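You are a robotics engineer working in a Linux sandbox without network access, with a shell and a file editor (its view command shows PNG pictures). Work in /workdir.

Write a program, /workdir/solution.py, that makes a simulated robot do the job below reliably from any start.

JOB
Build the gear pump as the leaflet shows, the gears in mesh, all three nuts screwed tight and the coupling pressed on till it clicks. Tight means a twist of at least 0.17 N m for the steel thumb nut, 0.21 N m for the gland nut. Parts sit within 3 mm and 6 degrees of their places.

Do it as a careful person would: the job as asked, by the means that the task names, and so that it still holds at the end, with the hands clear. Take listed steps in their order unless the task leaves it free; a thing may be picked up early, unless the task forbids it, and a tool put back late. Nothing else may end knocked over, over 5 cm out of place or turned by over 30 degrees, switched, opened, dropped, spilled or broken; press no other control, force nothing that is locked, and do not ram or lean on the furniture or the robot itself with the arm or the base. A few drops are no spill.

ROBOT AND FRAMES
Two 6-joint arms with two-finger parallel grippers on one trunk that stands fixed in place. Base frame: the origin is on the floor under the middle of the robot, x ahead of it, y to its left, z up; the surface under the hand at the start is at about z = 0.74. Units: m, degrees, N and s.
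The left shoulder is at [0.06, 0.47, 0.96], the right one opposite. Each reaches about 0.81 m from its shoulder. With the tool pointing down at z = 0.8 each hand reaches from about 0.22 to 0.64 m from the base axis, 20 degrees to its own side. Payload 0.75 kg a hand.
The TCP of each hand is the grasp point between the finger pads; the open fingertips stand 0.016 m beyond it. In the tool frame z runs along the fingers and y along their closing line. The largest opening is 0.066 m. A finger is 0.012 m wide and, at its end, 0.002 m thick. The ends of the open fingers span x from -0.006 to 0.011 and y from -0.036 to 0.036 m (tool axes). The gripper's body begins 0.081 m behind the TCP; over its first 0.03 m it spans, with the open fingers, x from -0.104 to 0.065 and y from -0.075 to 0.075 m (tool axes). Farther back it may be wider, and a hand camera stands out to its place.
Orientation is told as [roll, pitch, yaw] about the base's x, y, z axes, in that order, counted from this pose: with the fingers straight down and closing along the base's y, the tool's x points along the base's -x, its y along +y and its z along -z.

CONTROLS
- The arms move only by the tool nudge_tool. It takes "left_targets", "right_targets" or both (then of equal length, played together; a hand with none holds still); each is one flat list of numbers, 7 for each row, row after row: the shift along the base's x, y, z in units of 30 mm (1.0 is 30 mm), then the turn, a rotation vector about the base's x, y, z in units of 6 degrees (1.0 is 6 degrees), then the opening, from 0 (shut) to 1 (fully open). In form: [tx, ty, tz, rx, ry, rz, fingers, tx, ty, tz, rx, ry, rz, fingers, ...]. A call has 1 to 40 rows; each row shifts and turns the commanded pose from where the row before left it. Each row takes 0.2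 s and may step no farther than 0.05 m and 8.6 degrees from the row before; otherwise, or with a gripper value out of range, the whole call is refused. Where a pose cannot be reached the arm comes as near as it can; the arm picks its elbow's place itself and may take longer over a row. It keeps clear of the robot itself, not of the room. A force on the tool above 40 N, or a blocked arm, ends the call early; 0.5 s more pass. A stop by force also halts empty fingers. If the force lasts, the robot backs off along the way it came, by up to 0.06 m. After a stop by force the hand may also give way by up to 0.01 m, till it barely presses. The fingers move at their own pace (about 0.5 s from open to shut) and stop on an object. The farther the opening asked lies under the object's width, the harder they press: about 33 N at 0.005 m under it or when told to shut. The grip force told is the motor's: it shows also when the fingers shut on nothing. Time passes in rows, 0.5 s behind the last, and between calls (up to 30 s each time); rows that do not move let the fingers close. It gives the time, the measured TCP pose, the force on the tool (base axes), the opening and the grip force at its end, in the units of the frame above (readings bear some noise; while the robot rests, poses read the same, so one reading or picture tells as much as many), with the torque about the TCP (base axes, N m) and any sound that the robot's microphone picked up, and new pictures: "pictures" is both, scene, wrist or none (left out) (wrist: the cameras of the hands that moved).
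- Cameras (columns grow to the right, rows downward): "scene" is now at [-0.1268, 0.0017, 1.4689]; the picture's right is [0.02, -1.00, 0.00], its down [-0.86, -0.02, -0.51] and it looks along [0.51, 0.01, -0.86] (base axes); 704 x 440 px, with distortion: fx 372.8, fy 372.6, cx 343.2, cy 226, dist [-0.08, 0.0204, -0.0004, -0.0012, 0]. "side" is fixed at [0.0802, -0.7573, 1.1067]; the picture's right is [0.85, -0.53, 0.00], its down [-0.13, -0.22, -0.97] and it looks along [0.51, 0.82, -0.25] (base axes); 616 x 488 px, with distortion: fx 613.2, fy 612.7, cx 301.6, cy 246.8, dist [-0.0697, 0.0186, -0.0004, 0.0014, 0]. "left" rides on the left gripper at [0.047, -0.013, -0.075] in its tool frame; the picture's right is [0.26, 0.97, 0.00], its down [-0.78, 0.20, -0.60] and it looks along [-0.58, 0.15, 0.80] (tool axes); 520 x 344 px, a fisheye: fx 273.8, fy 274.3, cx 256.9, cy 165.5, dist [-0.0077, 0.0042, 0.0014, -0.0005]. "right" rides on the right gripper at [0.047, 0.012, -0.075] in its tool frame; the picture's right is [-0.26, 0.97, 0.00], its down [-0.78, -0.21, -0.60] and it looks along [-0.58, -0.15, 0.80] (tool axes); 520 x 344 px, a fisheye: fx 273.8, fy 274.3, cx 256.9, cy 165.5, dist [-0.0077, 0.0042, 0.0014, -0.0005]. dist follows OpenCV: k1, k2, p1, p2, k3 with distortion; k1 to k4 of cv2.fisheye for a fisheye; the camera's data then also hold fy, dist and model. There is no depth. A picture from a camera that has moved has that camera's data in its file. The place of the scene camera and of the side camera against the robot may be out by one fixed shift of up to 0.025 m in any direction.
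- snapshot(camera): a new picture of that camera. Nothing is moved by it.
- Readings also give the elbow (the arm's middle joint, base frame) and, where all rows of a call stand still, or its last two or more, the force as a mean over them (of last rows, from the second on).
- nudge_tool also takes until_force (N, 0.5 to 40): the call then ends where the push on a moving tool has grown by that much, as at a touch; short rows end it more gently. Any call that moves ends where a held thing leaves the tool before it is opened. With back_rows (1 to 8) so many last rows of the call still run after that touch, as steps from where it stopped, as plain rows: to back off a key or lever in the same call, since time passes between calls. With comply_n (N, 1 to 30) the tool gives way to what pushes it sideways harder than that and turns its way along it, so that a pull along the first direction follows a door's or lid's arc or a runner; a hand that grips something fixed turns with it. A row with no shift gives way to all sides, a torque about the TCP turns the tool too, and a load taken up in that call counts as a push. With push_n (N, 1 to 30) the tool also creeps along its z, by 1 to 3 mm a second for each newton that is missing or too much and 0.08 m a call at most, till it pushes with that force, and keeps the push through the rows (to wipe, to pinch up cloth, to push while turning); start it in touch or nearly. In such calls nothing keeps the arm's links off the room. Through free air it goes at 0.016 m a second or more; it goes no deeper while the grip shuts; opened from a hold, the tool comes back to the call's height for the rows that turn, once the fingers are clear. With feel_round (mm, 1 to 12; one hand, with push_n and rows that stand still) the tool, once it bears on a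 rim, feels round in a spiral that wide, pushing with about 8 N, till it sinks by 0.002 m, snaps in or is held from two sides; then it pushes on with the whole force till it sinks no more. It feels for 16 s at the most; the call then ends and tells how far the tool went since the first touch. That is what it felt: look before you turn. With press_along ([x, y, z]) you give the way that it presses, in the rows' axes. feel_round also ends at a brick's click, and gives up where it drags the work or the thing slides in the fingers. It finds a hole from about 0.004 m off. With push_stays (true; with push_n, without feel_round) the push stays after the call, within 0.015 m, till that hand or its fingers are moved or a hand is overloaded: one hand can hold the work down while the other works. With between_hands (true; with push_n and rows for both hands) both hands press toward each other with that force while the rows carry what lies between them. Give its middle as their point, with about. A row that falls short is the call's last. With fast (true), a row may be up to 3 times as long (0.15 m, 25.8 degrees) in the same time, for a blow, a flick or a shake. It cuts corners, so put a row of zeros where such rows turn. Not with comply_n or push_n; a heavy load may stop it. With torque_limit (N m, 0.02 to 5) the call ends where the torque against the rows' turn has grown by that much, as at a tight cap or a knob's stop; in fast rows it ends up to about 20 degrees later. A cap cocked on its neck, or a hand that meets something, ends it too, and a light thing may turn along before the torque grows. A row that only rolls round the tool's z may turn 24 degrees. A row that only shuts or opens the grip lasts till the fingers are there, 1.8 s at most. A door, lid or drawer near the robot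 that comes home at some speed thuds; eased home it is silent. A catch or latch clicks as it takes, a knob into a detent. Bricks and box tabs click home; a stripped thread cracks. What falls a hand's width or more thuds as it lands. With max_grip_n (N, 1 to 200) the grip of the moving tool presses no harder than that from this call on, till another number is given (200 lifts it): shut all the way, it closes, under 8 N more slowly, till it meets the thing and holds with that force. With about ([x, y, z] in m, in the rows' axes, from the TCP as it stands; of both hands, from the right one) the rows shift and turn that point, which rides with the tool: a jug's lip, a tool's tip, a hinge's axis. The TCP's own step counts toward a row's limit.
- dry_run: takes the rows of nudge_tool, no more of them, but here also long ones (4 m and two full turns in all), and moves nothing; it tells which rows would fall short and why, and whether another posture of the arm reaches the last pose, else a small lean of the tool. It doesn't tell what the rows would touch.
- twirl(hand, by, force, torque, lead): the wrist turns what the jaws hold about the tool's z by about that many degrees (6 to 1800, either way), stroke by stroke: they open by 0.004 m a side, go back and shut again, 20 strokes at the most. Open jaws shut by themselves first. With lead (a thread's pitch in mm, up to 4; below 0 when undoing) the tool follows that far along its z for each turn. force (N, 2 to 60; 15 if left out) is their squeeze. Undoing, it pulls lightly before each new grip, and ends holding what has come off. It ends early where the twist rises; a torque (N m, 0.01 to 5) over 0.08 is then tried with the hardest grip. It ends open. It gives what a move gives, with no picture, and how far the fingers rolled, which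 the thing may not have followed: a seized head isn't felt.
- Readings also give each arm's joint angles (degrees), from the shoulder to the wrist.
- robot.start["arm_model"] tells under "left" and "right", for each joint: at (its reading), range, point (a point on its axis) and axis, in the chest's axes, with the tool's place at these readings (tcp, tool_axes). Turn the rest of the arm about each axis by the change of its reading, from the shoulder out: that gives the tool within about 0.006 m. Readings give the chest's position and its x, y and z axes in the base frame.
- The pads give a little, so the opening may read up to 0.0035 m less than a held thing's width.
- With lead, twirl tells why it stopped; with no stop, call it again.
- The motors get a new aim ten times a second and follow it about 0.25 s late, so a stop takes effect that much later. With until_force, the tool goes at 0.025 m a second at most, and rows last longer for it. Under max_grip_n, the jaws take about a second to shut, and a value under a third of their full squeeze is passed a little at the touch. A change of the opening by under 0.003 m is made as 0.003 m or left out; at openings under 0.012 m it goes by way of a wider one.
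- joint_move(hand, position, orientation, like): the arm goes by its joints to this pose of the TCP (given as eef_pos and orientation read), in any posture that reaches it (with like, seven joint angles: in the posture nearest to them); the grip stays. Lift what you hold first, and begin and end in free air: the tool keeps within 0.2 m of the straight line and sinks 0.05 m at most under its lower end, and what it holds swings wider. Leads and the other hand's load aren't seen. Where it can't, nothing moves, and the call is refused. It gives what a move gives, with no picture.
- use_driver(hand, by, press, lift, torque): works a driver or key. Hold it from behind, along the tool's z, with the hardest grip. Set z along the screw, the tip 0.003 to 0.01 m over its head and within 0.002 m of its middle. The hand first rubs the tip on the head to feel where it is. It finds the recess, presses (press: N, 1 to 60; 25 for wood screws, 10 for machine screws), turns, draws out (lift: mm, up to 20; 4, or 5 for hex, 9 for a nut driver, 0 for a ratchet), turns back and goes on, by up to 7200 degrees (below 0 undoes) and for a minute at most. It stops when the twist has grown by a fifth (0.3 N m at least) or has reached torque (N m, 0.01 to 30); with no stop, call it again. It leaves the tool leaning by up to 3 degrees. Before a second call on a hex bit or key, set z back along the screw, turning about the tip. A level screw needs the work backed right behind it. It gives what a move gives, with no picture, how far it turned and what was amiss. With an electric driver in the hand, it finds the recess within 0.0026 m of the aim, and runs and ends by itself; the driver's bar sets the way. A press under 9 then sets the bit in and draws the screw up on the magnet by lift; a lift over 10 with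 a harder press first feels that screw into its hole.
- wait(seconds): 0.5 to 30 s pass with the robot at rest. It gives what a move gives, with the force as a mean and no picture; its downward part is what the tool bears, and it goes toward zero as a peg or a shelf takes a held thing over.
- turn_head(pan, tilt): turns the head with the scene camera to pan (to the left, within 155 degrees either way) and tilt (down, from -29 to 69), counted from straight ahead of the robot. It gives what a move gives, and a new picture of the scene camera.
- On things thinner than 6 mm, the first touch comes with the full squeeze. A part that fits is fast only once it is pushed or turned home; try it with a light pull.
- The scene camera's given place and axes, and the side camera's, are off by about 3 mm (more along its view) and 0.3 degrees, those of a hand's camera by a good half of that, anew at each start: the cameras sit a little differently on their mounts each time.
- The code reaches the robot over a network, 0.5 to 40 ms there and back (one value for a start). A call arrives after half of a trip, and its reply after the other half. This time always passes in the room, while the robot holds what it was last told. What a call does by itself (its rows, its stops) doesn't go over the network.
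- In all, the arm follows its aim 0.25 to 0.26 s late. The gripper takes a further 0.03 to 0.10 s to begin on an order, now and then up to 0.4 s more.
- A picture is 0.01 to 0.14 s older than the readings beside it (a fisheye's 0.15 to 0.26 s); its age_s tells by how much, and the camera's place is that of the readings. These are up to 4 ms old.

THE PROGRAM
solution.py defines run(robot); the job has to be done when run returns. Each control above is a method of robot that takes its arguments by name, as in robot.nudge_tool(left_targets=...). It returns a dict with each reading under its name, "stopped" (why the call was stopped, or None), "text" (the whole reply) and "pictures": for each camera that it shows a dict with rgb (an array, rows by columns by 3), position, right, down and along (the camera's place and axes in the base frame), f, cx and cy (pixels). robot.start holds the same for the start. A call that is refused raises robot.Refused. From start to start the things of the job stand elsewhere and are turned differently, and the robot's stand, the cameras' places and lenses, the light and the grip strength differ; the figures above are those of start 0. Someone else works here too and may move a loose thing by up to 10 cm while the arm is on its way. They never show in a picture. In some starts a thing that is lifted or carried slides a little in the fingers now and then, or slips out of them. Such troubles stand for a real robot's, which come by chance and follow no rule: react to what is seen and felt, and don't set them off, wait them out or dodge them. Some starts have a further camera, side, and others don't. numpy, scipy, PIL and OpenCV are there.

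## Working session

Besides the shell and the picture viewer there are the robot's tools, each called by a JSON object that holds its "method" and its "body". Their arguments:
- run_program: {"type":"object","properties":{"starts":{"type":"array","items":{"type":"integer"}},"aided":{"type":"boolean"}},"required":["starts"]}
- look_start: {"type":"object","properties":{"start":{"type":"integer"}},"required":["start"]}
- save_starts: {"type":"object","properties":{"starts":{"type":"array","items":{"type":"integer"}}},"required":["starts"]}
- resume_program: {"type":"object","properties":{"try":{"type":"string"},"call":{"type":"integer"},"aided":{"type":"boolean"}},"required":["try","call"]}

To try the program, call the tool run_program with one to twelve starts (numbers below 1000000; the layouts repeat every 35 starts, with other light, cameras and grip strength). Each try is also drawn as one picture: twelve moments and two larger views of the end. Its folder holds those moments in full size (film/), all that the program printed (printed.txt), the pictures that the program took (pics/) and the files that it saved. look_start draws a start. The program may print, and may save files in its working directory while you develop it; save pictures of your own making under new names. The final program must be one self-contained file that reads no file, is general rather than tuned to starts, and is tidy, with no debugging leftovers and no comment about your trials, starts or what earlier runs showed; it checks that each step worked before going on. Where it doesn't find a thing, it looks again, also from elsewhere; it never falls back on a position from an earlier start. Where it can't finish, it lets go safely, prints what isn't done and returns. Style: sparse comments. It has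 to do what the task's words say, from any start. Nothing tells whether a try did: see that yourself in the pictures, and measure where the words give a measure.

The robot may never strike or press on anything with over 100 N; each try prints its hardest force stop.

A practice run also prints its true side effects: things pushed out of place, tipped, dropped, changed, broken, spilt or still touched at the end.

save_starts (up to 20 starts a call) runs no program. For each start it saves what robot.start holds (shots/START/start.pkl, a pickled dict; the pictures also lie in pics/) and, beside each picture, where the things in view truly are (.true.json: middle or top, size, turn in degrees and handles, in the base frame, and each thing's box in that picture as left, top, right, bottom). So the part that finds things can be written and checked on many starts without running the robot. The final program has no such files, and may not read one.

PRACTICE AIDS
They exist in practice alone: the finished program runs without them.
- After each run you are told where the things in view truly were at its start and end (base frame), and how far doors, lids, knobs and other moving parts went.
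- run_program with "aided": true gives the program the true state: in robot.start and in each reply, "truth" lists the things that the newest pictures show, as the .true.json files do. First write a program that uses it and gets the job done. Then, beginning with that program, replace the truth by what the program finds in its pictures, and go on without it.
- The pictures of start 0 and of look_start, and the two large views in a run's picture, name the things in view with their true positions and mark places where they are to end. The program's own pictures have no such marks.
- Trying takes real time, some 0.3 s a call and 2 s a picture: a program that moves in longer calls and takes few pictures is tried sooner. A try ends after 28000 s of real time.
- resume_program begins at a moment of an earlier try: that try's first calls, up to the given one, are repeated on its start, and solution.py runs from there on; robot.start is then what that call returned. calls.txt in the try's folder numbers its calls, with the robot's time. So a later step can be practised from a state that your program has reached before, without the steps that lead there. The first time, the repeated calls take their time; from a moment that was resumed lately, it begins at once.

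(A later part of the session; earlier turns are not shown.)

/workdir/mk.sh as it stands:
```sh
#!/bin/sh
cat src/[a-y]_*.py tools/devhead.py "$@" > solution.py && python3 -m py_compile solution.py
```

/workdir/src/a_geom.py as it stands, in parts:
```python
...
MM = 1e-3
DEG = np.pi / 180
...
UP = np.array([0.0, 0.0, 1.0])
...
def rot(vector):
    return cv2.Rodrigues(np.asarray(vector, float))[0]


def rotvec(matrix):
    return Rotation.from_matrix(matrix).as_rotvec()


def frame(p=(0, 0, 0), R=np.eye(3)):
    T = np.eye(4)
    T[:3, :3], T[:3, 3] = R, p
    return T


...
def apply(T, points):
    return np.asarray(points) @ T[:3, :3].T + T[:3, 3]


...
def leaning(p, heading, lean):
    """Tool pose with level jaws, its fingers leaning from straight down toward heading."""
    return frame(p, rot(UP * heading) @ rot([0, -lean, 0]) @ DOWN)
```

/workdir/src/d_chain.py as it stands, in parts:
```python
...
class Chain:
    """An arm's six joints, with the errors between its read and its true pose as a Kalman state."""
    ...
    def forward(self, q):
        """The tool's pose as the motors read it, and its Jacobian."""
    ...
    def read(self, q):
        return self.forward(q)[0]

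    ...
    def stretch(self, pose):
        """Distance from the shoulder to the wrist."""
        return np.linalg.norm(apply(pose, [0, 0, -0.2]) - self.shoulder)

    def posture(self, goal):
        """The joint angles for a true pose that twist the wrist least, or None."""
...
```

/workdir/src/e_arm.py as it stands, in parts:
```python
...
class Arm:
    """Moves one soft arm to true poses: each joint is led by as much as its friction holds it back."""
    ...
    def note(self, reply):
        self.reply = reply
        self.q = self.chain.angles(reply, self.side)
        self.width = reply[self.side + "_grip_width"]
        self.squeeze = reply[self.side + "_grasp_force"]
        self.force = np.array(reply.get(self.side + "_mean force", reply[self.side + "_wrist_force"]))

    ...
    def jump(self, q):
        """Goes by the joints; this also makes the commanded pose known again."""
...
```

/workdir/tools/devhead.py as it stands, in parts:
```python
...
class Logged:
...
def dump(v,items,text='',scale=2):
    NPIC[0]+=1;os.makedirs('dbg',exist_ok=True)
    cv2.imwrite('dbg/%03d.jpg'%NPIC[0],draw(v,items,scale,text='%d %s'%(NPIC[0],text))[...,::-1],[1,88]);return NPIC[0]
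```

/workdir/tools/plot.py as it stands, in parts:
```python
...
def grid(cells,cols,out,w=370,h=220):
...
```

```bash
cd /workdir; cat tools/dev.py | head -30; cat > tools/fr0.py <<'E'
import sys;sys.path.insert(0,'tools')
from dev import *
import pickle
np.set_printoptions(precision=2,suppress=True,linewidth=220)
D,st=pickle.load(open('runs/011_start%s/log.pkl'%sys.argv[1],'rb'))
ch={s:Chain(st,s) for s in('left','right')}
for d in D:
    T,J=ch[d['side']].forward(d['q']);d['tau']=J.T@np.r_[d['mF'],d['M']];d['J']=J
last=None
for d in D[:56]:
    print(d['kind'].ljust(6),'%6.1f'%d['t'],'dq',(d['q']-last)/DEG if last is not None else d['q']/DEG,'lead',(d['aim']-d['q'])/DEG,'tau',d['tau'])
    last=d['q']
E
python3 tools/fr0.py 0
```

```text
import sys,pickle,glob,json,os
sys.path.insert(0,'/workdir/tools')
def load_src(pattern='[a-y]_*.py'):
    g={}
    code=''.join(open(f).read() for f in sorted(glob.glob('/workdir/src/'+pattern)))
    open('/tmp/_src.py','w').write(code)
    exec(compile(code,'/tmp/_src.py','exec'),g);return g
globals().update({k:v for k,v in load_src().items() if not k.startswith('__')})
from PIL import Image
np.set_printoptions(precision=2,suppress=True,linewidth=200)
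def bright(v): return (255*(v.rgb/max(120,np.percentile(v.rgb,98))).clip(0,1)**.7).astype(np.uint8)
def draw(v,items,scale=2,crop=None,mask=True,text=''):
    im=bright(v)
    if mask: im[v.free==0]=(im[v.free==0]*[.8,.8,1]).astype(np.uint8)
    x0,y0,x1,y1=crop or (0,0,im.shape[1],im.shape[0])
    im=cv2.resize(im[y0:y1,x0:x1],None,fx=scale,fy=scale,interpolation=cv2.INTER_CUBIC)
    for it in items:
        pose,things=it[:2];screens=it[2] if len(it)>2 else ()
        T=inv(v.pose)@pose;o=Outline(v,T,things,[(s,inv(pose)@p) for s,p in screens])
        if not len(o):continue
        off,q=o.match(v,1.5)
        for u,a,b in zip(o.uv,off,q):
            c=(0,255,0) if abs(a)<.8 and b>.4 else (255,0,0)
            p=((u-[x0,y0])+.5)*scale-.5
            cv2.circle(im,(int(p[0]*16),int(p[1]*16)),int(8*max(1,scale*.5)),c,-1,cv2.LINE_AA,4)
    cv2.putText(im,text,(3,14),0,.5,(255,255,0),1,cv2.LINE_AA)
    return im
def sheet(ims,cols,out='/workdir/pics/m.png'):
    h=max(i.shape[0] for i in ims);w=max(i.shape[1] for i in ims);rows=(len(ims)+cols-1)//cols
    M=np.zeros((rows*h,cols*w,3),np.uint8)
far       3.9 dq [ 33.32  37.28  69.24  23.11  40.01 -37.39] lead [ 0.19 -0.17 -1.28  0.17 -0.1  -0.34] tau [ 0.84  0.26  2.79 -0.19  2.05 -0.04]
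still     5.0 dq [ 0.05  0.07 -0.1   0.07 -0.09 -0.04] lead [ 0.14 -0.25 -1.19  0.1  -0.01 -0.29] tau [ 0.69  0.14  2.74 -0.24  2.06 -0.06]
jump      5.7 dq [ 0.6  -0.01 -0.01 -1.07  0.57  0.72] lead [ 0.01 -1.99 -0.29  0.24  0.09 -0.17] tau [-0.7   1.21 -1.02  0.   -1.28  0.04]
jump      6.4 dq [ 0.01 -0.05  0.04 -0.01  0.23  0.01] lead [-0.08 -2.22 -0.16  0.36 -0.13 -0.09] tau [-0.31  1.96 -0.99  0.07 -1.43  0.05]
still     7.5 dq [-0.01 -0.03 -0.01 -0.    0.08  0.  ] lead [-0.07 -2.19 -0.14  0.36 -0.21 -0.09] tau [-0.59  1.76 -0.93  0.04 -1.35  0.07]
jump      8.3 dq [-0.    1.81 -1.21  0.12 -0.   -0.09] lead [-0.05 -0.32 -0.92  0.32  0.03 -0.27] tau [ 1.01  0.23  3.   -0.01  2.11  0.05]
jump      9.1 dq [-0.    0.62 -0.62  1.47 -0.81 -1.82] lead [-0.05 -0.49 -0.69  0.34 -0.76 -0.02] tau [ 1.19  0.31  3.06 -0.17  2.31 -0.05]
still    10.2 dq [ 0.   -0.    0.01  0.01 -0.56 -0.  ] lead [-0.06 -0.49 -0.7   0.33 -0.2  -0.02] tau [ 0.5  -0.43  1.21 -0.11  1.15 -0.08]
jump     10.9 dq [-0.83  0.05 -0.09 -1.07 -0.02  0.05] lead [-0.05 -0.76 -0.6  -0.08 -0.17 -0.11] tau [0.07 0.07 0.58 0.07 0.54 0.07]
jump     11.7 dq [-0.03 -0.02  1.76 -0.13  1.45 -0.17] lead [-0.06 -0.73  0.06  0.04 -0.05  0.18] tau [ 0.41 -1.18 -1.36  0.15 -0.71 -0.04]
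still    12.8 dq [-0.01  0.05  0.11  0.    0.04  0.02] lead [-0.05 -0.78 -0.05  0.04 -0.09  0.16] tau [-0.05 -1.53 -1.73  0.1  -0.87 -0.04]
rows1    13.5 dq [ 0.    0.04  0.03  1.21 -0.05  0.02] lead [-0.07 -0.66 -0.13  0.46 -0.05  0.13] tau [ 0.26 -1.12  0.3  -0.06  0.52 -0.06]
still    14.6 dq [-0.    0.01 -0.    0.08  0.02 -0.03] lead [-0.06 -0.67 -0.13  0.38 -0.07  0.16] tau [ 0.38 -0.85  0.41 -0.09  0.47 -0.09]
rows4    15.9 dq [-0.03  0.12  0.08 -1.14 -1.37  1.64] lead [ 0.05 -0.69 -0.07 -0.13 -0.31  0.25] tau [ 0.34 -2.34 -1.97  0.29 -0.56  0.  ]
still    17.0 dq [ 0.01  0.01  0.08 -0.02 -0.17  0.  ] lead [ 0.04 -0.7  -0.16 -0.11 -0.13  0.25] tau [-0.39 -1.58 -1.66  0.08 -0.66 -0.02]
rows1    17.8 dq [ 0.03 -0.01  0.06  0.77 -0.1  -0.73] lead [ 0.03 -1.28 -0.4   0.75 -0.08 -0.58] tau [-0.22 -1.03 -2.24  0.09 -1.17 -0.07]
still    18.9 dq [-0.   -0.01  0.02  0.02  0.02 -0.01] lead [ 0.03 -1.27 -0.41  0.73 -0.09 -0.57] tau [-0.21 -0.37 -1.8   0.03 -1.06 -0.09]
rows4    20.2 dq [ 0.74 -2.09  0.07 -1.11  1.6   1.03] lead [ 0.04 -2.36 -0.25  0.2  -0.18 -0.24] tau [-0.43  1.92 -0.61 -0.01 -1.15  0.03]
still    21.3 dq [ 0.01 -0.03 -0.01 -0.03  0.06  0.07] lead [ 0.04 -2.33 -0.24  0.23 -0.24 -0.31] tau [-0.69  2.13 -0.64 -0.04 -1.27  0.03]
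rows1    22.1 dq [-0.03 -0.21 -2.2   1.5  -1.39 -1.83] lead [ 0.01 -2.39 -0.46  0.18 -0.43 -0.11] tau [-0.69  1.99 -0.49 -0.04 -0.87  0.03]
still    23.2 dq [ 0.01 -0.11 -0.01 -0.09 -0.29  0.06] lead [-0.   -2.29 -0.46  0.27 -0.14 -0.17] tau [-0.49  2.21 -0.62  0.04 -1.01  0.08]
rows4    24.5 dq [-0.78  1.81  1.82  0.63  1.69  1.07] lead [ 0.   -0.38 -0.08 -0.19 -0.14  0.42] tau [ 0.23 -1.36 -0.83  0.11 -0.29 -0.01]
still    25.6 dq [-0.01  0.01  0.05 -0.1   0.    0.03] lead [ 0.01 -0.39 -0.13 -0.08 -0.15  0.39] tau [-0.02 -1.77 -1.22  0.23 -0.42  0.06]
rows1    26.5 dq [ 0.84 -1.63 -1.32 -1.88 -0.13 -0.9 ] lead [-0.03 -2.28 -0.7   0.23 -0.2  -0.16] tau [-0.24  2.81  1.3  -0.2   0.06  0.  ]
still    27.6 dq [ 0.02 -0.09 -0.04 -0.01  0.03 -0.01] lead [-0.04 -2.2  -0.66  0.24 -0.22 -0.15] tau [-0.15  3.1   1.49 -0.2   0.06  0.01]
rows4    29.0 dq [-0.62  1.65 -0.12  1.22 -0.02  1.32] lead [-0.14 -0.45 -0.6   0.39 -0.14  0.08] tau [ 0.9  -0.34  2.08 -0.16  1.67 -0.1 ]
still    30.1 dq [-0.04  0.15 -0.05  0.03  0.03 -0.04] lead [-0.09 -0.6  -0.55  0.36 -0.17  0.12] tau [ 0.94  0.02  2.35 -0.14  1.73 -0.06]
far      32.0 dq [ 13.6    7.01 -15.94 -53.38  17.28  93.48] lead [ 0.08 -0.39 -0.75 -0.77  0.03  0.81] tau [-1.83  0.86  3.24  0.15  2.7   0.02]
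still    33.1 dq [ 0.    0.07 -0.12 -0.05  0.1   0.05] lead [ 0.08 -0.47 -0.63 -0.72 -0.06  0.77] tau [-1.47  0.7   3.25  0.29  2.75  0.04]
jump     33.9 dq [ 0.38  0.01  0.51 -0.76  0.73 -0.02] lead [ 0.18 -2.1  -0.05 -0.69  0.05  0.04] tau [ 1.59 -0.13 -3.29 -0.01 -3.21  0.07]
jump     34.6 dq [ 0.01 -0.01  0.12 -0.13 -1.13  0.82] lead [ 0.15 -2.06 -0.11 -0.6  -0.4   0.61] tau [ 1.27  0.27 -2.36  0.02 -2.35  0.05]
still    35.7 dq [ 0.02 -0.04  0.04 -0.06 -0.04  0.07] lead [ 0.14 -2.03 -0.15 -0.55 -0.36  0.54] tau [ 1.13  0.19 -2.28  0.03 -2.21  0.03]
jump     36.5 dq [ 0.01  2.29 -2.09  1.21  1.63  0.51] lead [ 0.14 -0.69 -0.36 -0.06 -0.33  0.1 ] tau [-1.38  1.33  3.72  0.2   3.01 -0.03]
jump     37.2 dq [-0.78 -0.    1.95  0.2  -1.75 -1.4 ] lead [ 0.04 -1.13  0.12 -0.41 -0.35  0.09] tau [ 0.76 -1.17 -2.1  -0.23 -1.4  -0.01]
still    38.4 dq [-0.04  0.02  0.27 -0.01 -0.24  0.  ] lead [ 0.08 -1.15 -0.15 -0.4  -0.11  0.09] tau [ 1.07 -1.54 -2.53 -0.23 -1.66 -0.01]
jump     39.1 dq [ 0.02 -2.79  0.31 -0.18  1.19  0.09] lead [ 0.08 -2.15 -0.48 -0.32  0.32 -0.1 ] tau [ 1.48  1.04 -2.23  0.18 -2.78  0.08]
jump     39.9 dq [ 0.04 -0.    0.01 -0.01  0.58 -0.02] lead [ 0.09 -1.71 -0.54 -0.07 -0.2  -0.19] tau [0.08 2.15 1.64 0.44 0.44 0.02]
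still    41.0 dq [ 0.05 -0.03 -0.02 -0.01  0.02  0.01] lead [ 0.04 -1.69 -0.52 -0.06 -0.23 -0.2 ] tau [-0.63  2.01  1.85  0.33  0.74  0.07]
rows1    41.7 dq [ 0.35  2.69 -2.3  -0.88 -1.51  0.41] lead [ 0.47 -0.62 -0.4  -0.87 -0.39  0.98] tau [-1.84  0.93  3.51  0.24  3.17  0.06]
still    42.8 dq [ 0.03  0.17 -0.33 -0.02  0.02  0.02] lead [ 0.44 -0.79 -0.07 -0.85 -0.42  0.96] tau [-1.54  0.7   3.17  0.24  2.92  0.05]
rows4    44.1 dq [ 0.29 -2.45 -0.14  0.77 -0.06  0.86] lead [ 0.06 -2.24 -0.26 -0.05 -0.39  0.06] tau [ 1.39  0.04 -3.33 -0.08 -3.23  0.02]
still    45.2 dq [ 0.02 -0.06  0.05  0.02 -0.04 -0.  ] lead [ 0.04 -2.17 -0.31 -0.07 -0.35  0.06] tau [ 1.61  0.29 -3.07 -0.06 -3.14 -0.02]
rows1    45.9 dq [-0.51  0.01  0.08  0.07  0.2  -1.37] lead [-0.12 -2.02 -0.07 -0.25 -0.36 -0.14] tau [ 1.02  0.39 -2.15 -0.07 -2.44 -0.  ]
still    47.0 dq [-0.02 -0.05  0.05  0.01  0.01 -0.01] lead [-0.1  -1.97 -0.12 -0.27 -0.37 -0.12] tau [ 1.2   0.5  -2.08  0.01 -2.42 -0.01]
rows4    48.4 dq [ 0.44  2.1   0.72 -0.06 -0.51  1.39] lead [ 0.21 -0.1  -0.91 -0.21  0.15  0.15] tau [-0.98 -0.66  0.64 -0.15  1.02 -0.01]
still    49.5 dq [ 0.03  0.1  -0.03 -0.02 -0.02 -0.01] lead [ 0.18 -0.19 -0.88 -0.18  0.17  0.16] tau [-0.77 -0.47  1.08  0.02  1.31  0.  ]
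rows1    50.2 dq [ 0.02  0.01 -0.23 -0.73  0.09 -1.57] lead [ 0.07 -0.78 -0.56 -0.8  -0.17  0.06] tau [-1.46  1.18  3.21  0.34  2.53  0.05]
still    51.3 dq [ 0.01  0.02 -0.05 -0.17  0.02 -0.12] lead [ 0.06 -0.8  -0.52 -0.63 -0.19  0.19] tau [-1.23  1.08  2.55  0.28  1.97  0.08]
rows4    52.6 dq [-0.61 -2.2   1.73  1.01  0.07  1.72] lead [-0.11 -2.36 -0.08 -0.14 -0.14  0.22] tau [ 1.8   0.88 -2.32  0.03 -2.83 -0.06]
still    53.7 dq [-0.02 -0.04  0.02  0.05  0.03 -0.02] lead [-0.09 -2.32 -0.1  -0.2  -0.18  0.24] tau [ 1.34  1.13 -1.94 -0.03 -2.56 -0.1 ]
rows1    54.4 dq [ 0.73  1.91 -0.96 -1.46  1.18  0.4 ] lead [ 0.11  0.03 -1.57 -0.35  0.38 -0.21] tau [-0.91  0.67  3.11  0.41  2.64  0.07]
still    55.5 dq [ 0.05  0.33 -0.63 -0.08  0.37 -0.11] lead [ 0.05 -0.31 -0.95 -0.27  0.01 -0.1 ] tau [-1.54  0.84  3.34  0.24  2.85  0.06]
rows4    56.8 dq [-0.84  0.01  2.02  1.29 -0.03 -1.56] lead [ 0.03 -0.44 -0.47  0.01  0.02 -0.18] tau [ 0.57 -1.86 -1.7  -0.3  -0.73 -0.05]
still    58.0 dq [ 0.   -0.    0.08  0.   -0.01 -0.03] lead [ 0.03 -0.44 -0.55  0.01  0.03 -0.15] tau [ 0.4  -1.69 -1.62 -0.31 -0.68 -0.01]
far      59.2 dq [ -4.    -0.03  -5.23  20.89  -1.46 -38.27] lead [-0.1  -1.74 -0.77  0.32 -0.3  -0.38] tau [-0.28  2.5   2.32 -0.02  1.1  -0.06]
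still    60.3 dq [ 0.03 -0.02 -0.44  0.21  0.18 -0.22] lead [-0.13 -1.72 -0.32  0.12 -0.48 -0.16] tau [0.12 2.37 2.46 0.13 1.23 0.  ]
```

```bash
cd /workdir; cat > tools/fr1.py <<'E'
import sys;sys.path.insert(0,'tools')
from dev import *
import pickle
np.set_printoptions(precision=2,suppress=True,linewidth=220)
D,st=pickle.load(open('runs/011_start%s/log.pkl'%sys.argv[1],'rb'))
ch={s:Chain(st,s) for s in('left','right')}
last=None
for i,d in enumerate(D):
    T,J=ch[d['side']].forward(d['q']);d['J']=J
    d['tF']=J[:3].T@d['mF'];d['tM']=J[3:].T@d['M'];d['lead']=(d['aim']-d['q'])/DEG
    if d['kind']=='still':
        d['dq']=(d['q']-D[i-2]['q'])/DEG;d['k']=D[i-1]['kind']
for d in [d for d in D if d['kind']=='still'][:40]:
    print(d['k'].ljust(6),'dq',d['dq'],'lead',d['lead'],'tF',d['tF'],'tM',d['tM'])
E
python3 tools/fr1.py 0; cat tools/plot.py | head -30
```

```text
far    dq [ 23.36  11.7  -16.07  11.05 -12.77  -0.23] lead [ 0.14 -0.25 -1.19  0.1  -0.01 -0.29] tF [ 0.62 -0.07  2.53 -0.13  1.85  0.  ] tM [ 0.07  0.21  0.21 -0.12  0.21 -0.06]
jump   dq [ 0.   -0.08  0.03 -0.01  0.31  0.01] lead [-0.07 -2.19 -0.14  0.36 -0.21 -0.09] tF [-0.49  1.95 -0.74 -0.06 -1.14 -0.  ] tM [-0.1  -0.19 -0.19  0.1  -0.21  0.07]
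jump   dq [-0.    0.61 -0.61  1.48 -1.37 -1.82] lead [-0.06 -0.49 -0.7   0.33 -0.2  -0.02] tF [ 0.39 -0.62  1.02 -0.02  0.94  0.  ] tM [ 0.11  0.19  0.19 -0.09  0.21 -0.08]
jump   dq [-0.04  0.03  1.87 -0.13  1.49 -0.15] lead [-0.05 -0.78 -0.05  0.04 -0.09  0.16] tF [ 0.01 -1.41 -1.61  0.18 -0.72 -0.  ] tM [-0.06 -0.12 -0.12 -0.08 -0.15 -0.04]
rows1  dq [-0.    0.06  0.03  1.29 -0.03 -0.01] lead [-0.06 -0.67 -0.13  0.38 -0.07  0.16] tF [ 0.42 -0.69  0.56  0.04  0.64 -0.  ] tM [-0.04 -0.15 -0.15 -0.13 -0.18 -0.09]
rows4  dq [-0.01  0.13  0.16 -1.16 -1.54  1.64] lead [ 0.04 -0.7  -0.16 -0.11 -0.13  0.25] tF [-0.45 -1.72 -1.79  0.11 -0.8  -0.  ] tM [ 0.06  0.14  0.14 -0.03  0.15 -0.02]
rows1  dq [ 0.03 -0.02  0.07  0.8  -0.08 -0.74] lead [ 0.03 -1.27 -0.41  0.73 -0.09 -0.57] tF [-0.32 -0.54 -1.98  0.14 -1.25 -0.  ] tM [ 0.11  0.17  0.17 -0.11  0.19 -0.09]
rows4  dq [ 0.75 -2.12  0.06 -1.13  1.66  1.1 ] lead [ 0.04 -2.33 -0.24  0.23 -0.24 -0.31] tF [-0.62  2.35 -0.42 -0.12 -1.05  0.  ] tM [-0.07 -0.22 -0.22  0.08 -0.22  0.03]
rows1  dq [-0.02 -0.31 -2.21  1.41 -1.68 -1.77] lead [-0.   -2.29 -0.46  0.27 -0.14 -0.17] tF [-0.53  2.03 -0.8  -0.05 -1.21 -0.  ] tM [0.04 0.18 0.18 0.09 0.19 0.08]
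rows4  dq [-0.78  1.82  1.87  0.53  1.69  1.1 ] lead [ 0.01 -0.39 -0.13 -0.08 -0.15  0.39] tF [ 0.06 -1.64 -1.09  0.15 -0.27 -0.  ] tM [-0.08 -0.13 -0.13  0.08 -0.14  0.06]
rows1  dq [ 0.86 -1.72 -1.37 -1.89 -0.1  -0.91] lead [-0.04 -2.2  -0.66  0.24 -0.22 -0.15] tF [-0.11  3.21  1.6  -0.22  0.18  0.  ] tM [-0.04 -0.11 -0.11  0.02 -0.12  0.01]
rows4  dq [-0.66  1.8  -0.17  1.25  0.01  1.28] lead [-0.09 -0.6  -0.55  0.36 -0.17  0.12] tF [ 0.94  0.06  2.39 -0.06  1.78  0.  ] tM [ 0.   -0.04 -0.04 -0.08 -0.05 -0.06]
far    dq [ 13.6    7.09 -16.05 -53.43  17.38  93.53] lead [ 0.08 -0.47 -0.63 -0.72 -0.06  0.77] tF [-1.59  0.89  3.43  0.18  2.98  0.  ] tM [ 0.12 -0.19 -0.19  0.12 -0.23  0.04]
jump   dq [ 0.02 -0.05  0.16 -0.19 -1.17  0.9 ] lead [ 0.14 -2.03 -0.15 -0.55 -0.36  0.54] tF [ 1.23 -0.02 -2.48 -0.1  -2.43 -0.  ] tM [-0.1   0.21  0.21  0.12  0.22  0.03]
jump   dq [-0.83  0.01  2.22  0.19 -1.99 -1.4 ] lead [ 0.08 -1.15 -0.15 -0.4  -0.11  0.09] tF [ 1.16 -1.69 -2.69 -0.19 -1.84 -0.  ] tM [-0.09  0.16  0.16 -0.03  0.19 -0.01]
jump   dq [ 0.09 -0.03 -0.01 -0.01  0.61 -0.01] lead [ 0.04 -1.69 -0.52 -0.06 -0.23 -0.2 ] tF [-0.71  2.23  2.07  0.24  0.98  0.  ] tM [ 0.08 -0.22 -0.22  0.09 -0.23  0.07]
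rows1  dq [ 0.37  2.86 -2.63 -0.9  -1.49  0.43] lead [ 0.44 -0.79 -0.07 -0.85 -0.42  0.96] tF [-1.47  0.61  3.09  0.15  2.81  0.  ] tM [-0.07  0.09  0.09  0.09  0.11  0.05]
rows4  dq [ 0.31 -2.51 -0.09  0.78 -0.1   0.86] lead [ 0.04 -2.17 -0.31 -0.07 -0.35  0.06] tF [ 1.67  0.12 -3.23 -0.08 -3.3  -0.  ] tM [-0.06  0.16  0.16  0.02  0.17 -0.01]
rows1  dq [-0.53 -0.04  0.13  0.08  0.21 -1.38] lead [-0.1  -1.97 -0.12 -0.27 -0.37 -0.12] tF [ 1.11  0.63 -1.95  0.   -2.26 -0.  ] tM [ 0.09 -0.13 -0.13  0.01 -0.16 -0.01]
rows4  dq [ 0.47  2.2   0.69 -0.08 -0.53  1.38] lead [ 0.18 -0.19 -0.88 -0.18  0.17  0.16] tF [-0.79 -0.5   1.05 -0.05  1.3   0.  ] tM [0.02 0.03 0.03 0.07 0.01 0.  ]
rows1  dq [ 0.03  0.03 -0.28 -0.9   0.1  -1.69] lead [ 0.06 -0.8  -0.52 -0.63 -0.19  0.19] tF [-1.26  1.2   2.66  0.16  2.1   0.  ] tM [ 0.03 -0.12 -0.12  0.12 -0.13  0.08]
rows4  dq [-0.62 -2.24  1.76  1.07  0.1   1.7 ] lead [-0.09 -2.32 -0.1  -0.2  -0.18  0.24] tF [ 1.17  1.29 -1.78  0.07 -2.35 -0.  ] tM [ 0.17 -0.16 -0.16 -0.09 -0.22 -0.1 ]
rows1  dq [ 0.78  2.25 -1.58 -1.54  1.55  0.29] lead [ 0.05 -0.31 -0.95 -0.27  0.01 -0.1 ] tF [-1.6   1.04  3.54  0.22  3.06  0.  ] tM [ 0.06 -0.21 -0.21  0.02 -0.21  0.05]
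rows4  dq [-0.84  0.01  2.1   1.29 -0.04 -1.59] lead [ 0.03 -0.44 -0.55  0.01  0.03 -0.15] tF [ 0.5  -1.83 -1.76 -0.23 -0.85 -0.  ] tM [-0.1   0.14  0.14 -0.08  0.18 -0.01]
far    dq [ -3.97  -0.05  -5.68  21.1   -1.28 -38.49] lead [-0.13 -1.72 -0.32  0.12 -0.48 -0.16] tF [0.11 2.61 2.7  0.18 1.47 0.  ] tM [ 0.01 -0.24 -0.24 -0.05 -0.24  0.  ]
jump   dq [-0.04 -1.67  2.21  1.29  0.65  0.08] lead [-0.1  -2.47  0.1   0.06 -0.04  0.16] tF [ 0.48 -0.21 -3.71 -0.02 -3.51 -0.  ] tM [ 0.02 -0.18 -0.18 -0.07 -0.18 -0.03]
jump   dq [-0.    0.14  1.4  -1.12 -0.23 -0.44] lead [-0.05 -0.97 -0.1  -0.49  0.    0.21] tF [-0.08 -0.79 -1.12 -0.08 -0.73 -0.  ] tM [-0.01 -0.22 -0.22  0.08 -0.22  0.07]
jump   dq [ 0.04  2.52 -2.4  -0.03 -1.06  1.67] lead [-0.13 -0.76 -0.2  -0.01 -0.78  0.08] tF [-0.35  1.41  3.69  0.06  3.03  0.  ] tM [-0.02  0.02  0.02  0.02  0.02  0.02]
rows1  dq [-1.03  0.02  2.71  0.01  0.5   0.03] lead [ 0.13 -0.83 -0.32  0.02  0.16  0.04] tF [ 0.04 -1.58 -1.6  -0.07 -0.85 -0.  ] tM [ 0.02  0.    0.   -0.07  0.   -0.04]
rows4  dq [ 0.66 -2.12 -0.62  0.12 -0.56 -0.1 ] lead [ 0.18 -2.78  0.   -0.07 -0.65  0.07] tF [-0.05  3.32  1.71  0.09  0.19  0.  ] tM [ 0.01 -0.18 -0.18 -0.01 -0.18  0.01]
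rows1  dq [-0.54  2.49 -0.21  0.09 -0.39 -1.54] lead [-0.01 -1.12  0.47 -0.02 -0.26 -0.04] tF [-0.11 -1.57 -0.34 -0.06  0.36  0.  ] tM [-0.04  0.25  0.25 -0.08  0.26 -0.03]
rows4  dq [ 0.66 -2.26  0.5  -1.18  0.09  1.06] lead [ 0.18 -2.75 -0.41 -0.54 -0.3   0.5 ] tF [-0.43  3.17  1.45 -0.    0.02  0.  ] tM [ 0.06 -0.2  -0.2   0.06 -0.2   0.  ]
rows1  dq [-0.01 -0.8  -1.49  1.07  0.94 -1.12] lead [ 0.08 -2.38 -0.84  0.04  0.16 -0.02] tF [ 0.42  0.46 -2.57  0.02 -2.73 -0.  ] tM [-0.03  0.22  0.22  0.09  0.22  0.04]
rows4  dq [ 0.02  2.27  1.99 -1.2   0.07  1.28] lead [ 0.07 -0.51 -0.53 -0.35  0.18  0.31] tF [ 0.22 -2.35 -1.73 -0.05 -0.64 -0.  ] tM [0.   0.17 0.17 0.1  0.16 0.02]
rows1  dq [ 0.    0.17 -0.05 -0.2   0.08 -0.89] lead [ 0.17 -0.62 -0.77 -0.11  0.23 -0.22] tF [-0.27  0.99  2.81  0.07  2.27  0.  ] tM [ 0.02 -0.18 -0.18 -0.01 -0.18  0.  ]
rows4  dq [-0.55 -2.17 -1.96  1.29  0.01 -0.31] lead [-0.19 -2.17 -1.07  0.12  0.05  0.09] tF [ 0.52  0.77 -2.07  0.07 -2.39 -0.  ] tM [-0.02  0.22  0.22 -0.06  0.22 -0.04]
far    dq [  6.99 -14.42  30.52   6.2  -19.   -13.8 ] lead [ 0.02 -2.18 -0.03 -0.2  -0.42 -0.03] tF [ 0.18  0.48 -3.28  0.01 -2.35 -0.  ] tM [ 0.02  0.2   0.2  -0.07  0.2  -0.05]
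jump   dq [ 0.66 -2.18 -1.5   1.31  1.57  0.13] lead [-0.07 -2.12 -0.65  0.01 -0.23 -0.25] tF [ 0.19  1.84 -0.71  0.04 -0.98 -0.  ] tM [ 0.03  0.22  0.22 -0.05  0.22 -0.05]
jump   dq [-0.66  0.7  -1.27 -0.24  0.01  1.46] lead [-0.18 -0.52 -0.7   0.09 -0.31  0.1 ] tF [0.05 0.45 2.64 0.04 1.68 0.  ] tM [0.   0.01 0.01 0.03 0.01 0.01]
jump   dq [ 0.04  2.02 -1.79  0.3  -1.54  1.38] lead [ 0.11 -0.41 -0.65 -0.18 -0.39  0.38] tF [-0.23 -0.13  2.06 -0.03  1.43  0.  ] tM [0.01 0.05 0.05 0.07 0.05 0.03]
import numpy as np, cv2
COL=[(0,0,255),(255,0,0),(0,150,0),(0,0,0),(200,0,200),(0,160,200),(150,150,0)]
def grid(cells,cols,out,w=370,h=220):
    rows=(len(cells)+cols-1)//cols
    im=np.full((rows*h,cols*w,3),255,np.uint8)
    for i,(name,series) in enumerate(cells):
        ox,oy=(i%cols)*w,(i//cols)*h
        series=[s if isinstance(s,tuple) else (np.arange(len(s)),s) for s in series]
        xs=np.concatenate([s[0] for s in series]);ys=np.concatenate([s[1] for s in series])
        x0,x1,y0,y1=xs.min(),xs.max()+1e-9,ys.min(),ys.max()+1e-9
        for s,c in zip(series,COL):
            P=np.stack([ox+8+(np.asarray(s[0])-x0)/(x1-x0)*(w-16),oy+h-8-(np.asarray(s[1])-y0)/(y1-y0)*(h-28)],1).astype(np.int32)
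            if len(s)>2:
                for p in P: cv2.circle(im,tuple(int(v) for v in p),2,c,-1)
            else: cv2.polylines(im,[P],False,c,1)
        cv2.putText(im,f'{name} x{x0:.3g}..{x1:.3g} y{y0:.3g}..{y1:.3g}',(ox+4,oy+13),0,.42,(0,0,0));cv2.rectangle(im,(ox,oy),(ox+w,oy+h),(200,200,200))
    cv2.imwrite(out,im)
```

```bash
cd /workdir; cat > tools/fr2.py <<'E'
import sys;sys.path.insert(0,'tools')
from dev import *
import pickle
from scipy.optimize import least_squares
np.set_printoptions(precision=2,suppress=True,linewidth=220)
def levers(c,q):
    T,pts,ax=np.eye(4),[],[]
    for axis,point,angle in zip(c.axes,c.points,q-c.zero):
        pts.append(apply(T,point));ax.append(T[:3,:3]@axis);R=rot(axis*angle);T=T@frame(point-R@point,R)
    T=T@c.tool;w=apply(T,[0,0,-.2]);h=apply(T,[0,0,-.12])
    f=lambda j,p:np.cross(ax[j],p-pts[j])[2]
    return np.array([[0,0,0],[f(1,pts[2]),f(1,w),f(1,h)],[0,f(2,w),f(2,h)],[0,0,f(3,h)],[0,0,f(4,h)],[0,0,0]])
for s in '012':
  D,st=pickle.load(open('runs/011_start%s/log.pkl'%s,'rb'))
  for side in('left','right'):
    c=Chain(st,side);S=[];prev=None
    for i,d in enumerate(D):
        if d['side']==side and d['kind']=='still':
            S.append(dict(d,k=D[i-1]['kind'],q0=D[i-2]['q'],aim0=D[i-2]['aim'],J=c.forward(d['q'])[1],lev=levers(c,d['q'])))
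    W=np.repeat([1/MM,1/(.35*DEG)],3)
    def res(x,full=False):
        out=[];m=np.array([x[0],x[1],1.]);
        for d in S:
            if d['k']=='far':continue
            g=d['lev']@m
            droop=g*x[2:8]*DEG;play=(x[8:14]+np.abs(g)*x[14:20])*DEG
            dq=d['q']-d['q0'];mv=np.abs(dq)>.15*DEG
            lead=d['aim']-d['q']
            r=lead-droop-play*np.sign(dq)
            A=d['J']*W[:,None]
            if (~mv).any():
                r[~mv]=0;fr=np.linalg.lstsq(A[:,~mv],-A@r,rcond=None)[0];r[~mv]=fr
            out.append((A@r,mv.all(),d) if full else A@r)
        return out if full else np.r_[np.concatenate(out),(x[:2]-1)*1,x[2:8]*.1,x[14:20]*.5]
    o=least_squares(res,np.r_[1,1,np.zeros(6),.1,1,.4,.2,.2,.2,np.zeros(6)],loss='soft_l1');x=o.x
    R=res(x,True);A=np.array([r for r,a,d in R if a])
    print(s,side,'m',x[:2],'droop',x[2:8],'play',x[8:14],x[14:20],'n',len(A),'rms',A.std(0))
    if s=='0' and side=='left':
        print([ (d['lev']@np.r_[x[:2],1]).round(2) for d in S[::12]])
        for r,a,d in R:
            if a:print(d['k'].ljust(6),r*[1,1,1,.35,.35,.35],'norm %.2f %.2f'%(np.linalg.norm(r[:3]),np.linalg.norm(r[3:])*.35),'move',d['J']@(d['aim']-d['aim0'])/np.repeat([MM,DEG],3))
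E
python3 tools/fr2.py
```

```text
0 left m [1.14 1.09] droop [ 0.    0.95  0.77  5.29  2.42 -0.  ] play [0.06 0.16 0.92 0.14 0.09 0.11] [-0.    0.51 -1.04 -0.18 -0.43  0.  ] n 6 rms [1.26 0.64 0.58 0.36 0.31 0.26]
[array([ 0.  , -1.39, -0.65,  0.02, -0.04,  0.  ]), array([ 0.  , -1.49, -0.65, -0.03, -0.03,  0.  ]), array([ 0.  , -1.51, -0.66, -0.01, -0.04,  0.  ]), array([ 0.  , -1.32, -0.63, -0.  , -0.04,  0.  ]), array([ 0.  , -0.81, -0.51,  0.  , -0.03,  0.  ]), array([ 0.  , -1.3 , -0.63,  0.03, -0.02,  0.  ]), array([ 0.  , -1.03, -0.54, -0.02, -0.01,  0.  ])]
rows4  [-0.22  0.23 -1.51  0.22  0.    0.1 ] norm 1.55 0.24 move [-11.59  15.03 -58.05   3.25   7.3    1.51]
rows1  [-2.69 -1.74 -0.09 -0.06 -0.27  0.08] norm 3.21 0.28 move [  3.29 -12.25 -23.4    0.19  -1.02  -0.59]
rows1  [ 0.35 -0.47 -0.85  0.07  0.02 -0.16] norm 1.03 0.18 move [ -2.63  -3.9  -31.01   3.65   0.98  -0.34]
rows4  [ 0.54  0.07  0.24 -0.05  0.05 -0.06] norm 0.59 0.10 move [-10.28  13.02 -11.32   2.57   1.17  -1.85]
jump   [ 0.11 -0.2  -1.02 -0.18 -0.13 -0.08] norm 1.05 0.23 move [ 3.47 -9.76 55.06 -4.11 -3.34 -0.47]
rows4  [ 1.37 -0.23 -0.83 -0.06 -0.09 -0.03] norm 1.61 0.12 move [  0.19   1.81 -31.93   3.34   0.83  -2.89]
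0 right m [0.5  1.19] droop [ 0.    1.    0.68  3.82  2.63 -0.  ] play [0.09 0.04 0.3  0.11 0.07 0.08] [-0.    0.59 -0.01  0.17 -0.42  0.  ] n 18 rms [0.98 0.75 1.32 0.52 0.52 0.28]
1 left m [0.64 1.18] droop [0.   0.97 0.75 5.09 2.35 0.  ] play [0.15 0.13 0.35 0.08 0.11 0.06] [ 0.    0.58 -0.13 -0.08  0.87  0.  ] n 12 rms [0.43 0.73 0.65 0.3  0.41 0.34]
1 right m [0.58 0.94] droop [-0.    1.11  0.81  5.87  1.79  0.  ] play [0.12 0.24 0.55 0.08 0.03 0.09] [ 0.    0.52 -0.51  0.23 -0.27  0.  ] n 6 rms [1.02 0.9  0.68 0.46 0.26 0.46]
2 left m [0.9  1.22] droop [0.   0.92 0.73 6.97 5.15 0.  ] play [0.11 0.22 0.72 0.05 0.1  0.06] [ 0.    0.4  -0.59  0.16 -1.01  0.  ] n 9 rms [0.68 0.56 0.47 0.31 0.46 0.36]
2 right m [0.71 1.01] droop [-0.    1.03  0.8   6.3   2.68  0.  ] play [0.14 0.03 0.57 0.08 0.13 0.1 ] [ 0.    0.71 -0.37  0.26 -1.04  0.  ] n 14 rms [1.1  0.79 1.32 0.51 0.47 0.46]
```

```bash
cd /workdir; diff <(cat runs/008_start1/solution.py) /dev/null | tail -45 | cut -c3-240; cut -c1-200 runs/008_start1/printed.txt | head -120
```

```text
    def aim(s,p,dh=0,lean=0,r=.59):
        d=np.array(p)-s.sh;h=np.degrees(np.arctan2(d[1],d[0]))+dh
        while s.reach(pose(p,h,lean))>r and lean<70: lean+=1
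        return pose(p,h,lean)
    def go(s,G,g=None,still=2,step=.03,tag=None,**k):
        if g is not None:s.g=g
        d=G[:3,3]-s.C[:3,3];w=np.degrees(logm(G[:3,:3]@s.C[:3,:3].T))
        n=int(max(1,np.ceil(np.linalg.norm(d)/step),np.ceil(np.linalg.norm(w)/8)))
        rows=(list(d/n/.03)+list(w/n/6)+[s.g])*n+[0,0,0,0,0,0,s.g]*still
        r=s.r.nudge_tool(**{s.h+'_targets':[float(x) for x in rows]},**k)
        s.C=G.copy();s.last=r
        LOG.append(dict(h=s.h,C=s.C.copy(),g=s.g,r=r,tag=tag))
        if r['stopped']:print('STOP',r['stopped'])
        return r
def save(robot):
    pickle.dump(dict(start=robot.start,log=LOG),open('log.pkl','wb'))
def run(robot):
    L=Arm(robot,'left')
    L.go(pose([.55,.1,.9],-37,40));G=pose([.575,.0425,.86],-40,40);print(L.reach(G))
    L.go(G,tag='a')
    def raw(rows,tag,**k):
        r=robot.nudge_tool(left_targets=[float(x) for x in rows],**k);LOG.append(dict(h='left',C=L.C.copy(),g=1,r=r,tag=tag))
        if r['stopped']:print(tag,r['stopped'])
        return r
    for i in range(10):raw([0,0,0,0,0,0,1],'zero')
    for i in range(6):raw([0,0,0,0,0,0,1]*6,'zero6')
    for i in range(12):raw([0,0,.0003*(-1)**i,0,0,0,1],'tiny')
    for i in range(8):raw([0,0,.0003*(-1)**i,0,0,0,1]+[0,0,0,0,0,0,1]*4,'tiny+still')
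    for i in range(8):raw([0,0,.0003*(-1)**i,0,0,0,1]*8,'tiny8')
    for i in range(6):
        raw([0,0,.2,0,0,0,1]*5,'up');raw([0,0,-.1,0,0,0,1]*10,'down')
    for i in range(6):
        raw([0,0,.2,0,0,0,1]*5,'up');raw([0,0,-.1,0,0,0,1]*10+[0,0,0,0,0,0,1]*5,'down+still')
    for i in range(6):
        raw([0,0,.2,0,0,0,1]*5,'up');raw([0,0,-.1,0,0,0,1]*10,'down until',until_force=30)
    for i in range(6):
        raw([0,0,.2,0,0,0,1]*5,'up');r=raw([0,0,-.1,0,0,0,1]*10,'down comply',comply_n=3)
    print(r['text'])
    for i in range(4):
        raw([0,0,.2,0,0,0,1]*5,'up');r=raw([0,0,0,0,0,0,1]*6,'push',push_n=4,press_along=[0,0,-1])
    print(r['text'])
    for i in range(6):
        r=robot.joint_move(hand='left',position=[.575,.0425,.88+.02*(i%2)],orientation=[0,-40,-40]);LOG.append(dict(h='left',C=L.C.copy(),g=1,r=r,tag='joint'))
    print(r['text'])
    save(robot)
0.54344349075758
time: 165.8
left_eef_pos: [0.573, 0.0438, 0.8591]
left_orientation: [-0.1, -40.1, -40.1]
left_wrist_force: [1.1, -0.8, 3.7]
left_moment: [0.17, 0.2, 0.02]
left_grip_width: 0.066
left_grasp_force: 0.1
left_joint angles: [39.6, 46.8, 0.0, 64.8, 0.9, 28.4, -1.2]
left_elbow: [0.2599, 0.3048, 1.122]
right_eef_pos: [0.3473, -0.0566, 0.9827]
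right_orientation: [-0.7, 0.5, 0.2]
right_wrist_force: [0.2, 0.7, 0.6]
right_moment: [0.03, -0.04, -0.01]
right_grip_width: 0.066
right_grasp_force: 0.0
right_joint angles: [55.2, 31.3, 0.0, 59.3, 0.1, 90.3, 54.9]
right_elbow: [0.1781, -0.3002, 1.1859]
left joints allow a turn about the tool's z of: [170.0, -170.0]
chest position: [-0.0, 0.0001, 0.9599]
chest axes: [[1.0, 0.0, 0.0], [0.0, 1.0, 0.0], [0.0, 0.0, 1.0]]
head pan, tilt: [14.7, 43.5]
time: 179.0
left_eef_pos: [0.5719, 0.0448, 0.8982]
left_orientation: [-0.1, -39.1, -40.1]
left_wrist_force: [7.2, -5.7, 1.2]
left_mean force: [7.9, -6.22, -1.81]
left_moment: [0.19, 0.19, 0.04]
left_grip_width: 0.066
left_grasp_force: 0.0
left_joint angles: [39.6, 43.9, 0.0, 61.9, 0.8, 35.1, -1.1]
left_elbow: [0.2529, 0.3101, 1.135]
right_eef_pos: [0.3474, -0.0566, 0.9828]
right_orientation: [-0.7, 0.5, 0.2]
right_wrist_force: [0.2, -0.7, -0.3]
right_mean force: [-0.11, -0.09, -0.19]
right_moment: [-0.04, -0.01, -0.01]
right_grip_width: 0.066
right_grasp_force: 0.0
right_joint angles: [55.2, 31.3, 0.0, 59.3, 0.1, 90.3, 54.9]
right_elbow: [0.1781, -0.3002, 1.1859]
left joints allow a turn about the tool's z of: [170.0, -170.0]
chest position: [-0.0, 0.0001, 0.9599]
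chest axes: [[1.0, 0.0, 0.0], [0.0, 1.0, 0.0], [0.0, 0.0, 1.0]]
head pan, tilt: [14.7, 43.5]
time: 183.8
left_eef_pos: [0.5704, 0.0464, 0.8717]
left_orientation: [0.1, -37.6, -40.3]
left_wrist_force: [-1.3, 1.7, -3.8]
left_moment: [-0.12, -0.18, -0.04]
left_grip_width: 0.066
left_grasp_force: 0.0
left_joint angles: [39.6, 46.0, 0.0, 62.5, 0.6, 34.0, -1.1]
left_elbow: [0.258, 0.306, 1.1249]
right_eef_pos: [0.3473, -0.0566, 0.9828]
right_orientation: [-0.7, 0.5, 0.2]
right_wrist_force: [-0.3, 0.9, 0.0]
right_moment: [0.02, 0.0, 0.0]
right_grip_width: 0.066
right_grasp_force: 0.0
right_joint angles: [55.2, 31.3, 0.0, 59.3, 0.1, 90.3, 54.9]
right_elbow: [0.1781, -0.3002, 1.1859]
chest position: [-0.0, 0.0001, 0.9599]
chest axes: [[1.0, 0.0, 0.0], [0.0, 1.0, 0.0], [0.0, 0.0, 1.0]]
head pan, tilt: [14.7, 43.5]
```

```bash
cd /workdir; cat > exp7.py <<'E'
def run(robot):
    robot=Logged(robot)
    L=Arm(robot,'left');R=Arm(robot,'right');D=[]
    R.jump(R.chain.posture(leaning([.3,-.38,1.],0,0)))
    h=-40*DEG;G=leaning([.56,.05,.91],h+20*DEG,32*DEG);L.jump(L.chain.posture(G));print(L.q/DEG,L.chain.stretch(G))
    def raw(v,tag,n=1):
        L.note(robot.nudge_tool(left_targets=[float(x) for x in (*(np.array(v[:3])/30),*(np.array(v[3:])/6),1)]*n));D.append((tag,np.array(v)*n,L.q.copy(),L.reply['time']))
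    rad=np.array([np.cos(h),np.sin(h),0,0,0,0]);tan=np.array([-np.sin(h),np.cos(h),0,0,0,0]);z=np.array([0,0,-1.,0,0,0]);yaw=np.array([0,0,0,0,0,.3])
    for name,v in(('z',z),('tan',tan),('rad',rad),('yaw',yaw)):
        raw(v*4,'pre',5);raw(0*v,'pre',3)
        for k in range(30):raw(v*.2,name)
        for k in range(15):raw(v*.1,name+'5',5)
        raw(-v*4,'pre',8)
    pickle.dump((D,{k:v for k,v in robot.start.items() if k!='pictures'}),open('log.pkl','wb'))
E
./mk.sh exp7.py
```

```text
(no output)
```

{"method": "run_program", "body": {"starts": [1]}}

```text
start 1: the program ran to its end; ended at 206 s after 194 calls; force stops 0; side effects: none; picture: runs/012_start1/film.png
truly, at the start (base frame, m): dowel pin middle [0.585, 0.25, 0.76], turned -90.0 degrees; dowel pin middle [0.585, 0.202, 0.76], turned -90.0 degrees; carbon bush middle [0.387, 0.159, 0.747], turned -94.0 degrees; carbon bush middle [0.509, 0.17, 0.747], turned -68.0 degrees; gear case middle [0.494, -0.134, 0.748], turned -99.0 degrees; drive gear middle [0.585, 0.364, 0.785], turned -79.0 degrees; idler gear middle [0.585, 0.304, 0.766], turned -79.0 degrees; pump cover middle [0.642, -0.192, 0.752], turned -85.0 degrees; shaft seal middle [0.517, 0.283, 0.747], turned -63.0 degrees; steel thumb nut middle [0.422, -0.124, 0.75], turned -103.0 degrees; steel thumb nut middle [0.359, -0.165, 0.75], turned -108.0 degrees; gland nut middle [0.358, -0.248, 0.75], turned -76.0 degrees; shaft coupling middle [0.405, 0.337, 0.752], turned -57.0 degrees
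truly, at the end (base frame, m): dowel pin middle [0.585, 0.25, 0.76], turned -90.0 degrees; dowel pin middle [0.585, 0.202, 0.76], turned -90.0 degrees; carbon bush middle [0.387, 0.159, 0.747], turned -94.0 degrees; carbon bush middle [0.509, 0.17, 0.747], turned -68.0 degrees; gear case middle [0.494, -0.134, 0.748], turned -99.0 degrees; drive gear middle [0.585, 0.364, 0.785], turned -79.0 degrees; idler gear middle [0.585, 0.304, 0.766], turned -79.0 degrees; pump cover middle [0.642, -0.192, 0.752], turned -85.0 degrees; shaft seal middle [0.517, 0.283, 0.747], turned -63.0 degrees; steel thumb nut middle [0.422, -0.124, 0.75], turned -103.0 degrees; steel thumb nut middle [0.359, -0.165, 0.75], turned -108.0 degrees; gland nut middle [0.358, -0.248, 0.75], turned -76.0 degrees; shaft coupling middle [0.405, 0.337, 0.752], turned -57.0 degrees; gear pump leaflet middle [0.799, -0.034, 0.873], turned -89.0 degrees
[ 43.99  47.45  52.31 -15.5   53.12  30.17] 0.5674492499787774
```

```bash
cd /workdir; cat > tools/fr3.py <<'E'
import sys;sys.path.insert(0,'tools')
from dev import *
from plot import grid
D,st=pickle.load(open('runs/012_start1/log.pkl','rb'));c=Chain(st,'left')
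h=-40*DEG;Rh=rot(UP*h)
cells=[]
for name in('z','tan','rad','yaw'):
    S=[d for d in D if d[0] in(name,name+'5')]
    P=np.array([c.read(d[2])[:3,3] for d in S]);P=(P-P[0])@Rh/MM
    W=np.array([rotvec(c.read(d[2])[:3,:3]@c.read(S[0][2])[:3,:3].T) for d in S])@Rh/DEG
    C=np.cumsum([d[1] for d in S],0);C=C-C[0];Q=np.array([d[2]-S[0][2] for d in S])/DEG
    E=P-C[:,:3]@Rh
    cells+=[(name+' pos',[P[:,0],P[:,1],P[:,2]]),(name+' err',[E[:,0],E[:,1],E[:,2]]),(name+' rot',list(W.T)),(name+' q',list(Q.T))]
grid(cells,4,'pics/m.png',w=380,h=260)
E
python3 tools/fr3.py
```

```text
(no output)
```

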